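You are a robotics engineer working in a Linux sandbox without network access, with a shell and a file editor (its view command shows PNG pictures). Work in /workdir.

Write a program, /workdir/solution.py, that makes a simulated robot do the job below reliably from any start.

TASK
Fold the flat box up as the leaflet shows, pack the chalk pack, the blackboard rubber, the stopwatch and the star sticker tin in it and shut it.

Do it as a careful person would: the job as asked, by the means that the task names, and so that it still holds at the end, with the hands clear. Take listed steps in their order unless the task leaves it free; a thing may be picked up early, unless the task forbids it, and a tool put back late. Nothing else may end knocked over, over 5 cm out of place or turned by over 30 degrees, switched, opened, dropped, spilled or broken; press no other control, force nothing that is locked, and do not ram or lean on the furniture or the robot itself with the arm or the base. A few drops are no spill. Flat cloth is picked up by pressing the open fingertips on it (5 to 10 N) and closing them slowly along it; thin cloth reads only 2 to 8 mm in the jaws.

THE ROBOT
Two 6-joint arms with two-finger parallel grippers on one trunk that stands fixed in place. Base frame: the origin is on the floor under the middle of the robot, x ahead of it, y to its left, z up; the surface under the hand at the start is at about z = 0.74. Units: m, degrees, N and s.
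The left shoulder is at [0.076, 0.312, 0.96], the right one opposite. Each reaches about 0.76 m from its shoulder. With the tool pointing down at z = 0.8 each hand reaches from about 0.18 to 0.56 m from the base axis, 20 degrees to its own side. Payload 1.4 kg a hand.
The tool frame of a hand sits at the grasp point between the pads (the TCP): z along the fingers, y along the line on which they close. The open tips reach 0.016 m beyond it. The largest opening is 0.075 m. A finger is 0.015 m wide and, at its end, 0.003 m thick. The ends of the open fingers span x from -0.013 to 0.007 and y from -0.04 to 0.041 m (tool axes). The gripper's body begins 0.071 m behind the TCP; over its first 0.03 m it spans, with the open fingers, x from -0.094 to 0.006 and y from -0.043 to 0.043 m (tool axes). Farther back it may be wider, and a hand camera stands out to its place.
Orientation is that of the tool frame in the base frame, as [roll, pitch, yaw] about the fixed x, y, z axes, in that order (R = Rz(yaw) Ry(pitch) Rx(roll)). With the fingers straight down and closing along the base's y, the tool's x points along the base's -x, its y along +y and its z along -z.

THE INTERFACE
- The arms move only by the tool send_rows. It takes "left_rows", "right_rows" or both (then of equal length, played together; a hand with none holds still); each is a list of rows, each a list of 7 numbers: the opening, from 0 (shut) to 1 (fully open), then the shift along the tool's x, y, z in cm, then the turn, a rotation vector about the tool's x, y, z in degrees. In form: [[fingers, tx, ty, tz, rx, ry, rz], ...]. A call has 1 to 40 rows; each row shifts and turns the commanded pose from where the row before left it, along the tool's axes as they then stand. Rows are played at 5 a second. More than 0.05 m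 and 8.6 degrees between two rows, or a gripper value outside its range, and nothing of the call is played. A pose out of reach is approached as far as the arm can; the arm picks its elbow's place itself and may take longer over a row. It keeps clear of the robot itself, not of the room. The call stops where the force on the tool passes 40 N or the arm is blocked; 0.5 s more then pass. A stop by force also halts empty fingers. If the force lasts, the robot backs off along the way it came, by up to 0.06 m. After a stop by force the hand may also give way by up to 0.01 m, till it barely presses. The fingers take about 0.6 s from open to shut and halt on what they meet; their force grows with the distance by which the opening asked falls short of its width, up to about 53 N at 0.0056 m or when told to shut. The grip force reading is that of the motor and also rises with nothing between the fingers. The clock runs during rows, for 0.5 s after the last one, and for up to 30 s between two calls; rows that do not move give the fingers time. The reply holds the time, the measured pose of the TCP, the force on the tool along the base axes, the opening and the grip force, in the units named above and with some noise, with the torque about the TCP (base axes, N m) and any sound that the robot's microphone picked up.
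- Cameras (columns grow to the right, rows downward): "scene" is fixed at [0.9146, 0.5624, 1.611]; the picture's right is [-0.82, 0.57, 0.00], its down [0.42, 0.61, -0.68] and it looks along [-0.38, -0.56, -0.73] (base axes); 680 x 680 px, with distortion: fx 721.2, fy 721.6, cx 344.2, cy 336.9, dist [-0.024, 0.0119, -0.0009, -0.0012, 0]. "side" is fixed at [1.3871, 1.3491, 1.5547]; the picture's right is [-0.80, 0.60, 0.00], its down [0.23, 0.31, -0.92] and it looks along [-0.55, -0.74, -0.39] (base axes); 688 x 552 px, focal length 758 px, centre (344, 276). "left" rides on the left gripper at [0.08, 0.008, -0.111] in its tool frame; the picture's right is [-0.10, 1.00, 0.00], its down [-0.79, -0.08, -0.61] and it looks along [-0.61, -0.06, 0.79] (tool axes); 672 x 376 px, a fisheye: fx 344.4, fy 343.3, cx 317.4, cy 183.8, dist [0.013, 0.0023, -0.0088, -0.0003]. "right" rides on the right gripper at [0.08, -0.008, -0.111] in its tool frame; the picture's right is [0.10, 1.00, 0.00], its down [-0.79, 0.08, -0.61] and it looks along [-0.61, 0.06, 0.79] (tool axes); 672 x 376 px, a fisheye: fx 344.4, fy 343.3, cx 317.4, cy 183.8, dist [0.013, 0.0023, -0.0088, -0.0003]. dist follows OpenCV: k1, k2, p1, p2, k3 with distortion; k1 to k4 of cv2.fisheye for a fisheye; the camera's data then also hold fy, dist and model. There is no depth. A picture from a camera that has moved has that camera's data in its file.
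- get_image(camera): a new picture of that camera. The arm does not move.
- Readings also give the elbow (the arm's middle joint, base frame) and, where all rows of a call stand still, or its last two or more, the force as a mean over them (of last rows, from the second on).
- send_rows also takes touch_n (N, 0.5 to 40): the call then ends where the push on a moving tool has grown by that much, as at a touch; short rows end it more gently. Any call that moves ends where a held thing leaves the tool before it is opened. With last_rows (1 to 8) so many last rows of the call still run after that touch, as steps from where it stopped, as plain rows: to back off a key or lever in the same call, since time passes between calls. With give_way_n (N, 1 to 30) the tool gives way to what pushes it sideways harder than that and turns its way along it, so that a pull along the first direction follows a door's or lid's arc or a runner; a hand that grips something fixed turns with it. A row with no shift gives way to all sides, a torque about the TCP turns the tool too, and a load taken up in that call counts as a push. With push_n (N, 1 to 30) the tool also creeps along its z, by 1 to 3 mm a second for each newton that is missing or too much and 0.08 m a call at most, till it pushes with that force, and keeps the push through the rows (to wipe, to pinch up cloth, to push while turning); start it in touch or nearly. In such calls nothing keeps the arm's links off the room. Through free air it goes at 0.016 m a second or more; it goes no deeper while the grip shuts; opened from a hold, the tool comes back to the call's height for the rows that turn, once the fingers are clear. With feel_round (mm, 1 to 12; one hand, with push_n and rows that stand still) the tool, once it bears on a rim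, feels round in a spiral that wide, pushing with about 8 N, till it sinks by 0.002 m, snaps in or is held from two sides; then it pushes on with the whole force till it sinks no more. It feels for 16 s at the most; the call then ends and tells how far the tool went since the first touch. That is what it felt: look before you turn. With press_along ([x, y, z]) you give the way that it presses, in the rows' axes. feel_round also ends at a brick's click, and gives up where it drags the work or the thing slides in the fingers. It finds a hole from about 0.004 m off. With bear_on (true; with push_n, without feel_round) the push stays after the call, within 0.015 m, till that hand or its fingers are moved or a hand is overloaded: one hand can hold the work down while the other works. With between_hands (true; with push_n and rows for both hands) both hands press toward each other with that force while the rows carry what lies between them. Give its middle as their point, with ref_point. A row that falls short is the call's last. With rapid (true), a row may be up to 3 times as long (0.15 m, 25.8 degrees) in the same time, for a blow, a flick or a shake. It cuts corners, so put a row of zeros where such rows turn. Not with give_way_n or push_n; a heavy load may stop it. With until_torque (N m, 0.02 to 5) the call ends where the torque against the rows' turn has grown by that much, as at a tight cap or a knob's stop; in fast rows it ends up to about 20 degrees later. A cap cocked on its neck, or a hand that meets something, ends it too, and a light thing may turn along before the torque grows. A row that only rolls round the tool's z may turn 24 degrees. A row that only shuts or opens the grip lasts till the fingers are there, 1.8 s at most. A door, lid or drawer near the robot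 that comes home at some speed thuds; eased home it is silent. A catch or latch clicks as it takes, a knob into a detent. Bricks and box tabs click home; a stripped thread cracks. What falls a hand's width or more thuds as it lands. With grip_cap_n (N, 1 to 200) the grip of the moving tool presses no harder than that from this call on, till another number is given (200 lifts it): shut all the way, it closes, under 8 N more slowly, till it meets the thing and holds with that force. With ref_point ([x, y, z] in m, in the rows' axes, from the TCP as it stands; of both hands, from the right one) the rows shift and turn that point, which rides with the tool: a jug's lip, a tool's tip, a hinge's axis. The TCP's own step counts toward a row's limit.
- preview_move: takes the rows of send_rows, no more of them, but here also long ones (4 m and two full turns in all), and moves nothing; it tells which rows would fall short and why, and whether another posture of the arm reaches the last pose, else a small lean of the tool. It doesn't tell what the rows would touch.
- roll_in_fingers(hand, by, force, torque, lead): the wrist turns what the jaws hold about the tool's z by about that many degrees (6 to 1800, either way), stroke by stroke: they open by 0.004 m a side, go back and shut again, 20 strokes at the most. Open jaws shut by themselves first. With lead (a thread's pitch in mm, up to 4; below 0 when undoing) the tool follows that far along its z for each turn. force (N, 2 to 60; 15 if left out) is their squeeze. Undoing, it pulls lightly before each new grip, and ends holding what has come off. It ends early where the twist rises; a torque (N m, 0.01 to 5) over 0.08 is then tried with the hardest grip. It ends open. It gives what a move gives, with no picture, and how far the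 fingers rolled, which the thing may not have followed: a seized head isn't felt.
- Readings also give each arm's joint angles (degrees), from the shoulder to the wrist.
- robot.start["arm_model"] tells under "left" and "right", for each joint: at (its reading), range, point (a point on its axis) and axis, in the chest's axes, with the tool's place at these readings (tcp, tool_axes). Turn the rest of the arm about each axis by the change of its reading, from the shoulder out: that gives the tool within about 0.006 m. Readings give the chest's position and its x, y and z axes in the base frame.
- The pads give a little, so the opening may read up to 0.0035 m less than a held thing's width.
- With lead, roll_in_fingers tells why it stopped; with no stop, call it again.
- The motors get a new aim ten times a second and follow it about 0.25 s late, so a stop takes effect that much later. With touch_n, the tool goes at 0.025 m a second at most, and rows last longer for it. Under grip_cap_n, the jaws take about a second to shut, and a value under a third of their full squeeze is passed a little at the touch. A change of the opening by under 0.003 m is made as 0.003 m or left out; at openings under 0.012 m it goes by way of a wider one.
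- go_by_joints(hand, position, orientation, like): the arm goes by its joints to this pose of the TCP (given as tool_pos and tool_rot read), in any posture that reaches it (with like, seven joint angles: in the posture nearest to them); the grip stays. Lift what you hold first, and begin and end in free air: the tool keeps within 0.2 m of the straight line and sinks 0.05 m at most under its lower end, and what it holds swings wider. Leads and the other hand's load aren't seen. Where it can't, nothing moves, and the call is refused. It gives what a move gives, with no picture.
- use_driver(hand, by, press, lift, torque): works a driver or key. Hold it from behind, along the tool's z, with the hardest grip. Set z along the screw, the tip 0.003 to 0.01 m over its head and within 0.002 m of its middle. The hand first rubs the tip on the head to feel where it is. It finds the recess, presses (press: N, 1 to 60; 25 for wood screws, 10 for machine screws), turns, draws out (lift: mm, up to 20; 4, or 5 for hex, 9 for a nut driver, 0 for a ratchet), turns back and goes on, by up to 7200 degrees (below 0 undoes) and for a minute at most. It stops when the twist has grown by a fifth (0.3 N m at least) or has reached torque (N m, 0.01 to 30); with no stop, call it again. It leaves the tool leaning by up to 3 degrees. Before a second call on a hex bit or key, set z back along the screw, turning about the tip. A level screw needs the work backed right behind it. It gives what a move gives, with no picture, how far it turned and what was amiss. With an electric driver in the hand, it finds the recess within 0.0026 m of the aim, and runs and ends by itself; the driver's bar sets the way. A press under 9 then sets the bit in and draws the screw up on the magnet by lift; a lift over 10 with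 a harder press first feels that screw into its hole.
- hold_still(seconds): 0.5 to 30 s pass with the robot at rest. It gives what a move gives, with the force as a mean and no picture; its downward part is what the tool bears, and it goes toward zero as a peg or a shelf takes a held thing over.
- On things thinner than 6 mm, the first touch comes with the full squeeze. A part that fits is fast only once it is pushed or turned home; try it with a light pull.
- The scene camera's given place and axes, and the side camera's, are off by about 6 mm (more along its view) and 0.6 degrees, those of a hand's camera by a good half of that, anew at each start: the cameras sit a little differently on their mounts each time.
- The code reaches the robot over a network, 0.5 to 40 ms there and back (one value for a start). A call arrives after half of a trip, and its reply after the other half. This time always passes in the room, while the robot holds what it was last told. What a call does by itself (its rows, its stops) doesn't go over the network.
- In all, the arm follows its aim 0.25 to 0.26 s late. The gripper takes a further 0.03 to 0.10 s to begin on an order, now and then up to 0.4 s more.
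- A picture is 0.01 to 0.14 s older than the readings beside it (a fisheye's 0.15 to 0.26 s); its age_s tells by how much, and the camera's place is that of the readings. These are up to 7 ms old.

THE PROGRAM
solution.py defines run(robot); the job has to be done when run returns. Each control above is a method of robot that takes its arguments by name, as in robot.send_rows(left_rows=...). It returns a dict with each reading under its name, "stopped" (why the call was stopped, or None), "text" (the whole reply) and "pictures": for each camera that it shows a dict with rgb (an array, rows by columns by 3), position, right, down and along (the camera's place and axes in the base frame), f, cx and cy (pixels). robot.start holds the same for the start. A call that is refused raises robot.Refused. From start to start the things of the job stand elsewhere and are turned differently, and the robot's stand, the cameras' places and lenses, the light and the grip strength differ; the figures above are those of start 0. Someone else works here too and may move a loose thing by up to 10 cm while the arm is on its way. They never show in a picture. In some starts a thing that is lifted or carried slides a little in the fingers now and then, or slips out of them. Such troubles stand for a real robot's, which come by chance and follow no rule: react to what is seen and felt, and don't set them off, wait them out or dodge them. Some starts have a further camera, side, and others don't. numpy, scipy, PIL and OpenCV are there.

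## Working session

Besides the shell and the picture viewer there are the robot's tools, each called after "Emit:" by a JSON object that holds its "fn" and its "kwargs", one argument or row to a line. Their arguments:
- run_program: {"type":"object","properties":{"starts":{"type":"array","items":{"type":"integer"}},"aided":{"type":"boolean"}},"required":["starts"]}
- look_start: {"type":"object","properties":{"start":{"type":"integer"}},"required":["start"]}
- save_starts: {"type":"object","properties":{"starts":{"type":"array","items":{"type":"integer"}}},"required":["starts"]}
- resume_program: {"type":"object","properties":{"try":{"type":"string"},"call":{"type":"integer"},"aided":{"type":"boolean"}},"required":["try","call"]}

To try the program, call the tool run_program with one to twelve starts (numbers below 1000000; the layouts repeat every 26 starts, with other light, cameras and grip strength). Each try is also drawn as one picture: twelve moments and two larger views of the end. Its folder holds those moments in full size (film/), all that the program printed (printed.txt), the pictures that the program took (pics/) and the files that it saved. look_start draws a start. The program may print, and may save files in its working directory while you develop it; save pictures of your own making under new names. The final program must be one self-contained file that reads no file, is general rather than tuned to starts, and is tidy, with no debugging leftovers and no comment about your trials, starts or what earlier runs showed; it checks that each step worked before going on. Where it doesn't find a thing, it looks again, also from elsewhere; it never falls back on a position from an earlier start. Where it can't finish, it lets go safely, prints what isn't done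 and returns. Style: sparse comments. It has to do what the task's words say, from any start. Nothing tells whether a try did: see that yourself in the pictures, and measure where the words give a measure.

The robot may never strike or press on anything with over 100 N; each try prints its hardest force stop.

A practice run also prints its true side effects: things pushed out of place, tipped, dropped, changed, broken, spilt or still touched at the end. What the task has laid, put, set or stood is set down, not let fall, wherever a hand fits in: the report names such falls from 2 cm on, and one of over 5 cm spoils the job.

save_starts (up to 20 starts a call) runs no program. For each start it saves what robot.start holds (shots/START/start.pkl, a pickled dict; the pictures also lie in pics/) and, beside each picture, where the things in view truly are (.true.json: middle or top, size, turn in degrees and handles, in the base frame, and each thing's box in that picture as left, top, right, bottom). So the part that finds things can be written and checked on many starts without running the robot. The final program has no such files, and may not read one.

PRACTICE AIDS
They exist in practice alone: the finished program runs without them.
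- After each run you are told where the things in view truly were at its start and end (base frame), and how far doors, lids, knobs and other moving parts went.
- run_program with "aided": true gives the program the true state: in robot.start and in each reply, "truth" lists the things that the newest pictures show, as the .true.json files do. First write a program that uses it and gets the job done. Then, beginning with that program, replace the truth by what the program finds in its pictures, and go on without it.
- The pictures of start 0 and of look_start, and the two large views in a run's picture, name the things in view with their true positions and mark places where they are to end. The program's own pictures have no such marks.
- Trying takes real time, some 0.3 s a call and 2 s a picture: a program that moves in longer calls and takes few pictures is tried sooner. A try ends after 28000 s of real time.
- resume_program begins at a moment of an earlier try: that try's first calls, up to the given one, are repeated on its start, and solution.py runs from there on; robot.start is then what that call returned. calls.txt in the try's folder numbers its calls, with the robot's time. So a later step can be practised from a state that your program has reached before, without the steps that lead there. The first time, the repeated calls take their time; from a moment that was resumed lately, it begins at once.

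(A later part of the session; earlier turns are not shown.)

```bash
cd /workdir && cat sight.py
```

```text
# ---------------------------------------------------------------- seeing the box

HALF_OUTLINES = {
    'side': [(150.8, -83), (150.8, 83)],
    'front ear': [(149.5, -84), (149, -125), (139, -142), (104.5, -142), (104.5, -86)],
    'back ear': [(104.5, 86), (104.5, 138.5), (140, 138.5), (149, 122), (149.5, 84)],
    'wing': [(99, 142), (117.5, 154), (137.8, 186), (137.8, 274), (99, 289)],
    'front': [(102, -88), (102, -135)],
    'inner': [(98.5, -143), (96.5, -190.5), (75, -190.5), (39, -193), (0, -190.5)],
    'back': [(102, 88), (102, 135)],
    'tuck': [(92, 300), (82, 338.5), (0, 338.5)],
}
NAMES = list(PANELS)
EXTENTS = np.array([PANELS[name][3] for name in NAMES], float)


def _edges():
    """Short pieces of the blank's cut edges and creases: panel, the panel hinged there, middle, way along, way out."""
    lines = [('base', 'base', (s * 41, -79.5), (s * 72, -79.5)) for s in (-1, 1)]
    for name, (parent, out, distance, (x0, x1, y0, y1)) in PANELS.items():
        if parent:
            ends = [(out[0] * distance, y) for y in (y0, y1)] if out[0] else [(x, out[1] * distance) for x in (x0, x1)]
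            lines.append((parent, name, *ends))
    for part, half in HALF_OUTLINES.items():
        for s, side in ((-1, 'left'), (1, 'right')):
            name = part if part in PANELS else f'{side} {part}'
            lines += [(name, None, (s * a[0], a[1]), (s * b[0], b[1])) for a, b in zip(half, half[1:])]
    pieces = []
    for name, hinged, a, b in lines:
        a, b = np.array([*a, MID]), np.array([*b, MID])
        n = max(1, round(np.linalg.norm(b - a) / 14))
        out = np.cross(unit(b - a), Z)
        out *= np.sign(out[:2] @ (a[:2] - EXTENTS[NAMES.index(name)].reshape(2, 2).mean(1))) * (hinged is None)
        pieces += [(NAMES.index(name), NAMES.index(hinged or name), a + (b - a) * (i + 0.5) / n, unit(b - a), out)
                   for i in range(n)]
    beside_slots = [piece[2][1] == -86.5 and 32 < abs(piece[2][0]) < 80 for piece in pieces]
    return (np.array(column)[~np.array(beside_slots)] for column in zip(*pieces))


OWNER, HINGED, SPOTS, TANGENTS, OUTWARD = _edges()
IS_CUT = OUTWARD.any(1)
PITCH = 0.5  # mm between the samples of a profile across an edge


def panel_frames(box):
    return tuple(np.array(part) for part in zip(*(box.frame(name) for name in NAMES)))


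def family(name):
    return [name] + [kin for child in NAMES if PANELS[child][0] == name for kin in family(child)]


def belongs(names):
    return np.isin(OWNER, [NAMES.index(name) for name in names])


def sample(image, uv):
    flat = np.clip(uv, -9, 9999).reshape(-1, uv.shape[-2], 2).astype(np.float32)
    values = cv2.remap(image, flat, None, cv2.INTER_LINEAR, borderValue=(np.nan,) * 3)
    return values.reshape(uv.shape[:-1] + image.shape[2:])


def credit(strength):
    """How much an edge response of about 1 or more speaks for an edge there; nothing where the view is blocked."""
    return np.nan_to_num(strength / (1 + np.abs(strength)) - 0.4)


class View:
    def __init__(self, picture):
        self.lens = picture
        self.pose = camera_pose(picture)
        self.rgb = picture['rgb'].astype(np.float32)
        self.soft = cv2.GaussianBlur(self.rgb, (0, 0), 1.5)
        self.warm = (self.soft[..., 0] > 1.15 * self.soft[..., 2]) & (self.soft[..., 0] > 40)
        size = 11 if picture.get('model') == 'fisheye' else 5
        foreign = cv2.morphologyEx((~self.warm).astype(np.uint8), cv2.MORPH_OPEN, np.ones((size, size)))
        self.tone = np.log(self.rgb + 10)
        self.tone[cv2.dilate(foreign, np.ones((5, 5))) > 0] = np.nan

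    def project(self, points, pose=None):
        position, axes = pose or self.pose
        x, y, z = np.moveaxis((points - position) @ axes, -1, 0)
        k = [*self.lens.get('dist', ()), 0, 0, 0, 0, 0]
        if self.lens.get('model') == 'fisheye':
            r = np.hypot(x, y) + 1e-12
            a = np.minimum(np.arctan2(r, z), 1.5)
            gain = a * np.polyval([k[3], k[2], k[1], k[0], 1], a * a) / r
            u, v = x * gain, y * gain
        else:
            x, y = np.clip(np.array([x, y]) / np.maximum(z, 1e-3), -1.2, 1.2)
            r = x * x + y * y
            gain = np.polyval([k[4], k[1], k[0], 1], r)
            u = x * gain + 2 * k[2] * x * y + k[3] * (r + 2 * x * x)
            v = y * gain + k[2] * (r + 2 * y * y) + 2 * k[3] * x * y
        return np.stack([self.lens['cx'] + self.lens['f'] * u, self.lens['cy'] + self.lens.get('fy', self.lens['f']) * v], -1)

    def shows(self, points):
        uv = self.project(points)
        return ((uv > 4) & (uv < np.array(self.rgb.shape[1::-1]) - 5)).all(-1)


class Edges:
    """The pieces of edge that a view should show of a box, with what the picture holds across each of them."""

    def __init__(self, view, box, chosen=True, in_picture=True):
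        self.view = view
        R, t = panel_frames(box)
        eye = np.einsum('nij,ni->nj', R, view.pose[0] - t) / MM
        sight = unit(eye[OWNER] - SPOTS)
        spots = SPOTS + Z * (MID * np.sign(sight[:, 2]) * ((sight * OUTWARD).sum(1) < 0.15))[:, None]
        points = np.einsum('nij,nj->ni', R[OWNER], spots * MM) + t[OWNER]
        near = np.einsum('kij,nki->nkj', R, points[:, None] - t) / MM
        share = (MID - near[..., 2]) / (eye[:, 2] - near[..., 2] + 1e-9)
        hit = (near + share[..., None] * (eye - near))[..., :2]
        hidden = ((hit > EXTENTS[:, ::2] + 1) & (hit < EXTENTS[:, 1::2] - 1)).all(-1) & (share > 0.008)
        slant = np.linalg.norm(np.cross(sight, TANGENTS), axis=1)
        self.index = np.flatnonzero(chosen & ~hidden.any(1) & (slant > 0.35) & (view.shows(points) | (not in_picture)))
        self.spots, self.points, self.owner = spots[self.index], points[self.index], OWNER[self.index]
        self.tangents = np.einsum('nij,nj->ni', R[self.owner], TANGENTS[self.index])
        bend = np.einsum('ni,ni->n', R[OWNER, :, 2], R[HINGED, :, 2])
        self.is_line = (~IS_CUT & (bend > 0.85))[self.index]
        self.uv = view.project(self.points)
        self.along = view.project(self.points + self.tangents * MM) - self.uv
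        self.normal = unit(self.along[:, ::-1] * [1, -1])
        across = unit(np.cross(self.tangents, self.points - view.pose[0]))
        self.scale = np.abs(((view.project(self.points + across * MM) - self.uv) * self.normal).sum(1))

    def strength(self, reach):
        """Edge response up to `reach` mm to either side: a dark band for an open crease, else any change of colour."""
        n = round(reach / PITCH)
        if not len(self.index):
            return np.zeros((0, 2 * n + 1))
        across = np.arange(-n - 18, n + 19)[:, None, None] * PITCH * (self.normal * self.scale[:, None])[:, None, None]
        uv = self.uv[:, None, None] + across + np.linspace(-6, 6, 7)[:, None] * self.along[:, None, None]
        profile = sample(self.view.tone, np.swapaxes(uv, 1, 2)).mean(1)

        def blur(values, mm, order=0):
            return ndimage.gaussian_filter1d(values, mm / PITCH, 1, order, truncate=2.3)

        band = (blur(profile, 4) - blur(profile, 2)).mean(2) / 0.008
        change = blur(np.sqrt((blur(profile, 1.1, 1) ** 2).mean(2)), 1.2) / 0.007
        return np.where(self.is_line[:, None], band, change)[:, 18:-18]

    def match(self, reach):
        strength = self.strength(reach)
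        self.seen = np.isfinite(strength).mean(1) > 0.6
        strength = np.nan_to_num(strength)
        rows, n = np.arange(len(strength)), strength.shape[1] // 2
        best = (strength * (1 - 0.4 * np.linspace(-1, 1, 2 * n + 1) ** 2))[:, 1:-1].argmax(1) + 1
        a, b, c = (strength[rows, best + i] for i in (-1, 0, 1))
        self.offset = (best - n + np.clip(0.5 * (a - c) / np.minimum(a - 2 * b + c, -1e-6), -2, 2)) * PITCH
        self.found = self.seen & (b > 0.7) & (np.abs(self.offset) < reach - PITCH)
        self.weight = self.found * np.minimum(b / 2, 1) / np.hypot(0.8, 0.4 / self.scale)
        return self

    def shifts(self, points=None, pose=None):
        uv = self.view.project(self.points if points is None else points, pose)
        return ((uv - self.uv) * self.normal).sum(1) / self.scale

    def misses(self, points=None, pose=None):
        return (self.shifts(points, pose) - self.offset) * self.weight

    def carried(self, frames):
        R, t = frames
        return np.einsum('nij,nj->ni', R[self.owner], self.spots * MM) + t[self.owner]


def table_grid(corner, shape, cell, height=TABLE):
    i, j = np.mgrid[:shape[0], :shape[1]]
    return np.stack([corner[0] + i * cell, corner[1] + j * cell, np.full(shape, height)], -1)


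def search(view, box, radius, yaws, cell=0.002):
    """Slide and turn the box's low edges over the picture as it lies on the table; gives the best place."""
    n, border = round(radius / cell), round(0.42 / cell)
    corner = box.origin[:2] - (n + border) * cell
    image = sample(view.tone, view.project(table_grid(corner, (2 * (n + border) + 1,) * 2, cell, TABLE + 0.003)))
    blocked = cv2.dilate(np.isnan(image[..., 0]).astype(np.uint8), np.ones((7, 7))) > 0
    image = np.nan_to_num(image)
    i, j = np.mgrid[-6:7, -6:7] * cell / MM
    maps = {}
    for k in range(18):
        c, s = heading(10 * k)[:2]
        across, window = j * c - i * s, np.exp(-0.5 * ((i * c + j * s) / 5) ** 2)
        narrow, wide, fine = (w / w.sum() for w in (window * np.exp(-0.5 * (across / mm) ** 2) for mm in (2.3, 4.6, 1.6)))
        band = cv2.filter2D(image.mean(2), -1, wide - narrow) / 0.008
        change = np.sqrt((cv2.filter2D(image, -1, fine * across / 1.6 ** 2) ** 2).mean(2)) / 0.012
        for is_line, strength in ((True, band), (False, change)):
            maps[k, is_line] = cv2.blur(np.where(blocked, 0, credit(strength) + 0.2 * is_line), (2, 2)).astype(np.float32)
    best = -np.inf, box
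    eye = view.pose[0]
    for yaw in yaws:
        turned = Box(box.origin, box.yaw + yaw, box.angles)
        edges = Edges(view, turned, in_picture=False)
        ends = np.array([edges.points, edges.points + edges.tangents * MM])
        ends = eye + (ends - eye) * ((eye[2] - TABLE - 0.003) / (eye[2] - ends[..., 2:]))
        bins = np.rint(np.degrees(np.arctan2(*(ends[1] - ends[0]).T[1::-1])) / 10).astype(int) % 18
        cells = np.rint((ends[0, :, :2] - box.origin[:2]) / cell).astype(int)
        low = (edges.points[:, 2] < TABLE + 0.06) & (np.abs(cells) < border).all(1)
        total = np.zeros((2 * n + 1,) * 2, np.float32)
        for (a, b), k, is_line in zip(cells[low] + border, bins[low], edges.is_line[low]):
            total += maps[k, is_line][a:a + 2 * n + 1, b:b + 2 * n + 1]
        if total.max() > best[0]:
            shift = (np.array(np.unravel_index(total.argmax(), total.shape)) - n) * cell
            best = total.max(), Box(box.origin + [*shift, 0], turned.yaw, box.angles)
    return best


def soften(misses, scale):
    return np.sign(misses) * scale * np.sqrt(np.log1p((misses / scale) ** 2))


def shifted(box, d):
    """The box moved by mm along the table and turned by degrees."""
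    return Box(box.origin + [d[0] * MM, d[1] * MM, 0], box.yaw + d[2], box.angles)


def best_shift(views, box, chosen, reach=60):
    grid = np.mgrid[-30:31:2, -30:31:2, -9:9.1:1].reshape(3, -1).T
    total = -((grid / [12, 12, 4]) ** 2).sum(1)
    for view in views:
        edges = Edges(view, box, chosen)
        credits = ndimage.maximum_filter1d(credit(edges.strength(reach)), 3, 1)
        credits[:, [0, -1]] = 0
        slopes = np.array([edges.shifts(edges.carried(panel_frames(shifted(box, d)))) for d in np.eye(3)])
        for row, slope in zip(credits, slopes.T):
            total += row.take(np.rint((grid @ slope + reach) / PITCH).astype(int), mode='clip')
    return shifted(box, grid[total.argmax()])


def best_angle(views, box, name, doubt, chosen):
    def score(angle):
        folded = box.folded({name: angle})
        credits = sum(credit(Edges(view, folded, chosen).strength(1)).max(1, initial=-1).sum() for view in views)
        return credits - 0.4 * ((angle - box.angles[name]) / doubt) ** 2

    angles = box.angles[name] + np.arange(-2 * doubt, 2 * doubt + 1, 1 if name in ('back', 'lid') else 2)
    return box.folded({name: max(angles[(angles > -30) & (angles < 160)], key=score)})


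def track(views, box, doubts):
    """Fit the box to the views; `doubts` has the degrees by which folds may be off.

    Gives the box, the share of its edges that were found, and how far off each fold may still be.
    """
    def settled(names):
        return ~belongs([kin for name in names for kin in family(name)])

    unsure = [name for name in NAMES if name in doubts]
    box = best_shift(views, box, settled(unsure))
    for i, name in enumerate(unsure):
        box = best_angle(views, box, name, doubts[name], belongs(family(name)) & settled(unsure[i + 1:]))
    free = [name for name in NAMES if name in doubts or box.angles[name]]
    prior = np.array([20, 20, 6] + [doubts.get(name, 2.5) for name in free])

    def model(d):
        return shifted(box, d).folded({name: box.angles[name] + change for name, change in zip(free, d[3:])})

    def misses(d):
        frames = panel_frames(model(d))
        return np.concatenate([soften(e.misses(e.carried(frames)), reach / 3) / 2 for e in edges] + [d / prior])

    d = np.zeros(len(prior))
    for reach in (6, 4, 3):
        edges = [Edges(view, model(d)).match(reach) for view in views]
        fit = least_squares(misses, d, xtol=1e-3, ftol=1e-3, max_nfev=8)
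        d = fit.x
    spread = np.sqrt(np.diag(np.linalg.inv(fit.jac.T @ fit.jac)))
    share = sum(e.found.sum() for e in edges) / (20 + sum(e.seen.sum() for e in edges))
    return model(d), share, {'place': spread[:2].max(), **dict(zip(free, spread[3:]))}


# ---------------------------------------------------------------- calibration

SCENE_DOUBT = np.array([0.008] * 3 + [0.011] * 3)
HAND_DOUBT = np.array([0.015] * 3 + [0.07] * 3)
ARM_DOUBT = np.array([0.03] * 6 + [0.004] * 3 + [0.006] * 3 + [1e-4, 0.001, 0.002, 0.01, 0.03, 0.01])
FINGERTIPS = np.array([[7, -38.5, 11.5], [7, 38.5, 11.5]]) * MM


def resect(view, box, doubt, reaches):
    """Move the camera till the flat blank's edges fit; gives the number found and the pose's covariance."""
    position, axes = view.pose
    d = np.zeros(6)

    def pose(d):
        return position + d[:3], spin(d[3:]) @ axes

    for reach in reaches:
        edges = Edges(view, box).match(reach)
        fit = least_squares(lambda d: np.r_[soften(edges.misses(pose=pose(d)), reach / 3) / 2, d / doubt], d,
                            x_scale=0.01, max_nfev=12)
        d = fit.x
        view.pose = pose(d)
    return edges, np.linalg.inv(fit.jac.T @ fit.jac)


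class Fix:
    """Where a picture puts its camera relative to the flat blank."""

    def __init__(self, view, box):
        self.view, self.given = view, view.pose
        box = search(view, box, 0.05, np.arange(-9, 10, 1.5))[1]
        edges, covariance = resect(view, box, HAND_DOUBT, (12, 9, 6, 4, 3))
        self.good = edges.found.sum() > max(30, 0.5 * edges.seen.sum())
        self.position, self.axes = box.R.T @ (view.pose[0] - box.origin), box.R.T @ view.pose[1]
        self.covariance = covariance

    def errors(self, box, pose, doubt):
        turned = unspin(pose[1] @ (box.R @ self.axes).T)
        root = np.linalg.cholesky(self.covariance + np.diag(doubt ** 2))
        return np.linalg.solve(root, np.r_[pose[0] - box.origin - box.R @ self.position, turned])


def find_fingertips(views, guesses):
    """The open fingers stay put in a hand camera's pictures while the bright table changes behind them."""
    image = cv2.GaussianBlur(np.percentile([view.rgb[..., 0] for view in views], 70, 0), (0, 0), 0.7)
    found = []
    for corner in guesses.astype(int) - [30, 32]:
        patch = cv2.resize(image[corner[1]:corner[1] + 70, corner[0]:corner[0] + 60], None, fx=4, fy=4)
        labels = ndimage.label(patch < (np.median(patch[:32]) + np.percentile(patch[-40:], 10)) / 2)[0]
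        rows, columns = np.nonzero(labels == np.bincount(labels[-4:].ravel(), minlength=2)[1:].argmax() + 1)
        if not len(rows) or rows.min() < 32:
            return None
        found.append(corner + [columns[rows < rows.min() + 8].mean() / 4 - 0.375, rows.min() / 4 - 0.5])
    return np.array(found)


def calibrate(box, scene, fixes):
    """Find the arms' errors and the blank's true place together; `fixes` has each arm's joint angles and fix per picture."""
    tips = {}
    for arm, own in fixes.items():
        views = [fix.view for _, fix in own]
        tips[arm] = find_fingertips(views, views[0].project(FINGERTIPS, arm.mounted(np.zeros(18))))

    def misses(x):
        place = shifted(box, x[:3])
        out = [scene.errors(place, scene.given, SCENE_DOUBT)]
        for (arm, own), errors in zip(fixes.items(), x[3:].reshape(2, 18) * ARM_DOUBT):
            poses = zip(*arm.camera(np.array([q for q, _ in own]), errors))
            out += [soften(fix.errors(place, pose, np.array([0.001] * 3 + [0.004] * 3)), 2)
                    for (_, fix), pose in zip(own, poses) if fix.good]
            if tips[arm] is not None:
                out.append(soften((own[0][1].view.project(FINGERTIPS, arm.mounted(errors)) - tips[arm]).ravel() / 0.7, 3))
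        return np.concatenate(out + [x[3:]])

    fit = least_squares(misses, np.zeros(39), ftol=1e-4, max_nfev=40)
    for arm, errors in zip(fixes, fit.x[3:].reshape(2, 18) * ARM_DOUBT):
        arm.errors = errors
    return shifted(box, fit.x[:3])


# ---------------------------------------------------------------- the table and what stands on it


def is_blue(rgb):
    return (rgb[..., 2] > 1.45 * rgb[..., 0]) & (rgb[..., 2] > rgb[..., 1]) & (rgb[..., 2] > 35)


class Table:
    """The top as the pictures show it. What lies beyond its far part, the leaflet above all, counts as tall."""

    CELL, CORNER = 0.005, np.array([0, -0.9])

    def __init__(self, views, box, tray):
        grid = table_grid(self.CORNER, (220, 360), self.CELL)
        votes = np.zeros(grid.shape[:2])
        for view in views:
            red = view.soft[..., 0]
            wood = red > 1.35 * view.soft[..., 2]
            top = wood & (red > 0.62 * np.percentile(red * wood, 90)) | is_blue(view.soft)
            vote = (2.0 * top - (~top & (view.soft.max(2) > 90))).astype(np.float32)
            votes += np.nan_to_num(sample(vote, view.project(grid))) * (unit(view.pose[0] - grid)[..., 2] > 0.4)
        blank = (np.abs(box.local(grid)[..., :2] - [0, 73]) < [160, 275]).all(-1)
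        labels = ndimage.label(ndimage.binary_opening((votes > 0) | blank | (tray.distance(grid) < 0.015), iterations=3))[0]
        top = ndimage.binary_fill_holes(labels == np.bincount(labels.ravel(), minlength=2)[1:].argmax() + 1)
        bare = ndimage.binary_opening(top & ~blank, iterations=2) | (np.linalg.norm(grid - box.origin, axis=-1) < 0.08)
        hull = cv2.convexHull(np.argwhere(bare)[:, ::-1].astype(np.int32))
        hull = cv2.fillConvexPoly(np.zeros(top.shape, np.uint8), hull, 1)
        self.inset = (ndimage.distance_transform_edt(hull) - ndimage.distance_transform_edt(1 - hull)) * self.CELL
        far = (np.hypot(grid[..., 0], grid[..., 1]) > 0.62) & (grid[..., 0] > 0.4)
        self.clearance = ndimage.distance_transform_edt(top | ~far) * self.CELL

    def _read(self, chart, points):
        cells = np.moveaxis((points[..., :2] - self.CORNER) / self.CELL, -1, 0)
        return ndimage.map_coordinates(chart, cells, order=1, mode='nearest')

    def support(self, points):
        return self._read(self.inset, points)

    def distance(self, points):
        clearance = self._read(self.clearance, points)
        return clearance + 0.25 * (points[..., 2] - TABLE) * np.minimum(clearance / 0.02, 1)


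class Thing:
    """An upright block or disc, known by its colour. `foot` is the middle of its underside."""

    def __init__(self, size, colour, foot=(0.4, 0, TABLE), yaw=0, is_round=False):
        self.size, self.colour, self.is_round = np.array(size, float), colour, is_round
        self.foot, self.yaw = np.array(foot, float), yaw

    def at(self, foot, yaw):
        return Thing(self.size, self.colour, foot, yaw, self.is_round)

    def point(self, p):
        return self.foot + np.asarray(p, float) @ turn(Z, self.yaw).T * MM

    def outline(self):
        ring = [heading(a)[:2] for a in range(0, 360, 15)] if self.is_round else list(product((-1, 1), (-1, 1)))
        return self.point([(*(self.size[:2] / 2 * corner), z) for corner in ring for z in (0, self.size[2])])

    def distance(self, points):
        p = np.abs((points - self.foot) @ turn(Z, self.yaw) / MM - Z * self.size[2] / 2)
        if self.is_round:
            p = np.stack([np.hypot(p[..., 0], p[..., 1]), 0 * p[..., 0], p[..., 2]], -1)
        return np.linalg.norm(np.maximum(p - self.size / 2, 0), axis=-1) * MM

    def fitted(self, views, radius, yaws, cell):
        """Where its silhouette best covers its colour, and how well: up to 1, for each view that shows it whole."""
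        n, half = round(radius / cell), round((np.hypot(*self.size[:2]) / 2 + 40) * MM / cell)
        height = self.foot[2] + self.size[2] * MM
        grid = table_grid(self.foot[:2] - (n + half) * cell, (2 * (n + half) + 1,) * 2, cell, height)
        charts = [np.nan_to_num(sample(self.colour(view).astype(np.float32), view.project(grid))) for view in views]
        best = -np.inf, self
        for yaw in yaws:
            points, total = self.at(self.foot, self.yaw + yaw).outline(), 0
            for view, chart in zip(views, charts):
                eye = view.pose[0]
                shadow = eye + (points - eye) * ((eye[2] - height) / (eye[2] - points[:, 2:]))
                hull = cv2.convexHull(np.rint(16 * ((shadow - self.foot)[:, 1::-1] / cell + half)).astype(np.int32))
                shape = cv2.fillConvexPoly(np.zeros((2 * half + 1,) * 2, np.float32), hull, 1, shift=4)
                rim = shape - cv2.GaussianBlur(shape, (0, 0), 0.008 / cell)
                total = total + cv2.matchTemplate(chart, rim / np.abs(rim).sum(), cv2.TM_CCORR)
            if total.max() > best[0]:
                shift = (np.array(np.unravel_index(total.argmax(), total.shape)) - n) * cell
                best = total.max(), self.at(self.foot + [*shift, 0], self.yaw + yaw)
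        return best

    def found(self, views, radius):
        """The thing at its place within `radius` of here, and how sure that is."""
        thing = self.fitted(views, radius, range(0, 1 if self.is_round else 180, 5), 0.004)[1]
        score, thing = thing.fitted(views, 0.012, [0] if self.is_round else np.arange(-4, 4.1, 1), 0.001)
        return thing, score


TRAY = Thing((240, 210, 12), lambda view: 1.0 * is_blue(view.soft) - view.warm)
```

```bash
cd /workdir && cat job.py
```

```text
# ---------------------------------------------------------------- choosing moves

HOVER = 0.06 * Z


def natural(arm, p, lean=0, twist=0):
    """The camera and the lean toward the arm's own base."""
    inward = np.degrees(np.arctan2(0.3 * arm.side - p[1], 0.06 - p[0]))
    return attitude(inward + twist, lean, inward)


def lean_of(aim):
    return np.degrees(np.arccos(np.clip(-aim.R[2, 2], -1, 1)))


def margins(arm, paths, obstacles=(), other=None):
    """The least room along each of some equally long paths."""
    sweep = Sweep(arm, [aim for path in paths for aim in path])
    room = np.min([sweep.room] + [sweep.gap_from(thing) for thing in obstacles], 0)
    if other:
        room = np.minimum(room, sweep.gap_to(other) - 0.012)
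    return room.reshape(len(paths), -1).min(1)


def about(aim, p, axis, degrees):
    Q = turn(axis, degrees)
    return aim.but(p=p + Q @ (aim.p - p), R=Q @ aim.R)


def carried(aim, old, new):
    Q = turn(Z, new.yaw - old.yaw)
    return aim.but(p=new.origin + Q @ (aim.p - old.origin), R=Q @ aim.R)


def between(old, new, share):
    return Box(old.origin + (new.origin - old.origin) * share, old.yaw + wrap(new.yaw - old.yaw) * share, old.angles)


def slack(aim):
    return aim.but(force=np.zeros(3))


def backed(aim, distance, **changes):
    return slack(aim).but(-distance * aim.R[:, 2], **changes)


def widths(aim, *mm):
    return [aim.but(width=w * MM) for w in mm]


# ---------------------------------------------------------------- looking


class Station:
    """The robot with what it knows of the box, the table and the tray."""

    def __init__(self, robot):
        self.bot = Bot(robot)
        self.arms = self.left, self.right = self.bot.left, self.bot.right
        self.box = Box([0.4, -0.1, TABLE], -120)
        self.scene = View(robot.start['pictures']['scene'])
        self.lenses = {arm: View(robot.start['pictures'][arm.name]) for arm in self.arms}
        self.table = self.tray = None
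        self.chance = np.random.default_rng(0)

    def other(self, arm):
        return self.right if arm is self.left else self.left

    @property
    def around(self):
        return [thing for thing in (self.table, self.tray and Grown(self.tray, 0.012)) if thing]

    def go(self, goals, *more):
        travel(self.bot, goals, [self.box, *self.around, *more])

    def scene_view(self):
        view = View(self.bot.call('get_image', camera='scene')['pictures']['scene'])
        view.pose = self.scene.pose
        return view

    def hand_view(self, arm):
        self.bot.wait(0.5)
        view = View(self.bot.call('get_image', camera=arm.name)['pictures'][arm.name])
        view.joints = arm.joints_of(view.pose)
        view.pose = arm.camera(view.joints, arm.errors)
        return view

    def in_sight(self, arm, aims, points):
        """How many of the points the hand's camera has in its picture, clear of the fingers, at each aim."""
        lens, counts = self.lenses[arm], []
        for aim in aims:
            pose = aim.tcp + aim.R @ arm.mount[0], aim.R @ arm.mount[1]
            u, v = (lens.project(points, pose) / lens.rgb.shape[1::-1]).T
            near = np.linalg.norm(points - pose[0], axis=1) < 0.45
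            counts.append((near & (np.abs(u - 0.5) < 0.47) & (v > 0.03) & (v < 0.7)).sum())
        return np.array(counts)

    def viewpoints(self, arm, points):
        """Poses from which the hand's camera shows a good part of the points, the best first."""
        aims = []
        for _ in range(700):
            p = np.r_[points.mean(0)[:2] + self.chance.uniform(-0.22, 0.22, 2), TABLE + self.chance.uniform(0.08, 0.19)]
            aims.append(Aim(p, attitude(*self.chance.uniform(0, [360, 35, 360])), arm.aim.width))
        free = margins(arm, [[aim] for aim in aims], [Grown(thing, 0.025) for thing in [self.box, *self.around]]) > 0.012
        aims = [aim for aim, ok in zip(aims, free) if ok]
        counts = self.in_sight(arm, aims, points)
        return [aims[i] for i in np.argsort(-counts) if counts[i] > 0.45 * counts.max()]

    def stand_aside(self, points, arms=None):
        """Park the arms where they hide least of the points from the scene camera."""
        eye, goals = self.scene.pose[0], {}
        for arm in arms or self.arms:
            places = parking(arm)[:3]
            balls = Sweep(arm, places).balls
            shadows = eye + (balls - eye) * ((eye[2] - TABLE) / (eye[2] - balls[..., 2:]))
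            hidden = (np.linalg.norm(shadows[:, :, None] - points, axis=-1).min(1) < 0.07).mean(1)
            goals[arm] = places[np.argmin(hidden + [0.04, 0, 0.06])]
        self.go(goals)

    def edge_points(self, names=NAMES):
        R, t = panel_frames(self.box)
        return (np.einsum('nij,nj->ni', R[OWNER], SPOTS * MM) + t[OWNER])[belongs(names)]

    def find_blank(self):
        """Look for the flat blank with the scene camera, and with the hands' if that fails."""
        views = [self.scene]
        for attempt in range(5):
            if attempt:
                arm = self.arms[attempt % 2]
                self.go({arm: parking(arm)[1 + attempt // 2].but(R=natural(arm, parking(arm)[1 + attempt // 2].p))})
                views.append(self.hand_view(arm))
            else:
                self.stand_aside(self.edge_points())
                views.append(self.scene_view())
            box = search(views[-1], Box([0.4, 0, TABLE], 0), 0.36, range(0, 360, 2))[1]
            pose = views[-1].pose
            good, views[-1].pose = Fix(views[-1], box).good, pose
            if good:
                self.box, self.tray = box, TRAY.at((0.5, 0.1, TABLE), 0).found(views, 0.55)[0]
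                self.table = Table(views, box, self.tray)
                return views
        raise GiveUp('the flat box is nowhere to be seen')

    def tour(self, arm, count=9):
        """Picture the flat blank from postures that differ as much as they can."""
        aims = self.viewpoints(arm, self.edge_points())
        joints = np.array([inverse(arm.side, aim.tcp, aim.R)[0] for aim in aims]) * [2, 1.5, 1.5, 1, 1.3, 0.6]
        chosen = [0] if aims else []
        while len(chosen) < min(count, len(aims)):
            chosen.append(np.linalg.norm(joints[:, None] - joints[chosen], axis=-1).min(1).argmax())
        fixes = []
        while chosen:
            nearest = min(chosen, key=lambda i: np.abs(inverse(arm.side, aims[i].tcp, aims[i].R)[0] - arm.q).max())
            chosen.remove(nearest)
            self.go({arm: aims[nearest].but(width=SPAN)})
            view = self.hand_view(arm)
            fixes.append((view.joints, Fix(view, self.box)))
        self.stand_aside(self.edge_points(), [arm])
        return fixes

    def survey(self):
        """Find the blank, and use it to learn where the hands and the cameras really are."""
        given = self.scene.pose
        for _ in range(3):
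            self.scene.pose = given
            views = self.find_blank()
            fixes = {arm: self.tour(arm) for arm in self.arms}
            scene = self.scene_view()
            now = search(scene, self.box, 0.12, range(-20, 21, 2))[1]
            before = search(views[1], self.box, 0.04, range(-4, 5, 2))[1]
            if np.linalg.norm(now.origin - before.origin) > 0.007 or min(sum(f.good for _, f in own) for own in fixes.values()) < 5:
                continue
            self.box = calibrate(self.box, Fix(scene, now), fixes)
            for arm, own in fixes.items():
                arm.aim = Aim(arm.tip(), arm.pose()[1], SPAN)
                for q, fix in own:
                    fix.view.pose = arm.camera(q, arm.errors)
                    views.append(fix.view)
            Q = turn(Z, self.box.yaw - now.yaw)
            scene.pose = self.box.origin + Q @ (given[0] - now.origin), Q @ given[1]
            resect(scene, self.box, SCENE_DOUBT, (8, 5, 3, 3))
            views[0].pose = views[1].pose = scene.pose
            self.scene, self.tray = scene, self.tray.found(views + [scene], 0.15)[0]
            self.table = Table(views + [scene], self.box, self.tray)
            return
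        raise GiveUp('the cameras could not be squared with the flat box')

    def look(self, expected=(), doubts=(), sharp=3.0):
        """Find the box anew. Folds are expected at some angles, give or take `doubts`; look from elsewhere if need be."""
        doubts = dict(doubts)
        self.box = self.box.folded(dict(expected))
        views = [self.scene_view()] + [self.hand_view(arm) for arm in self.arms
                                       if self.in_sight(arm, [arm.aim], self.edge_points())[0] > 20]
        for attempt in range(5):
            box, share, spread = track(views, self.box, doubts)
            if share < 0.55 and attempt:
                moved = search(views[0], self.box, 0.14 * attempt, range(-30 * attempt, 30 * attempt + 1, 2))[1]
                box, share, spread = max((box, share, spread), track(views, moved, doubts), key=lambda fit: fit[1])
            vague = [name for name in doubts if spread[name] > sharp]
            if share > 0.55 and spread['place'] < 1.5 and (not vague or attempt > 2):
                self.box = box
                return
            points = self.edge_points(vague or NAMES)
            if attempt == 0:
                self.stand_aside(self.edge_points())
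                views[0] = self.scene_view()
            else:
                arm = self.arms[attempt % 2]
                for aim in self.viewpoints(arm, points)[:1]:
                    self.go({arm: aim})
                    views.append(self.hand_view(arm))
        raise GiveUp('the box is out of sight')

    def approach(self, goals):
        """Go to where a step begins, and make sure that the box has stayed where it was."""
        self.go(goals)
        arm = max(goals, key=lambda arm: self.in_sight(arm, [arm.aim], self.edge_points())[0])
        edges = Edges(self.hand_view(arm), self.box).match(4)
        if edges.found.sum() < 0.55 * edges.seen.sum() + 4:
            before = self.box
            self.look()
            if np.abs(before.local(self.box.point((0, 100, 0))) - [0, 100, 0]).max() > 3 or abs(before.yaw - self.box.yaw) > 1.5:
                raise Again('the box has moved')
            self.go(goals)
```

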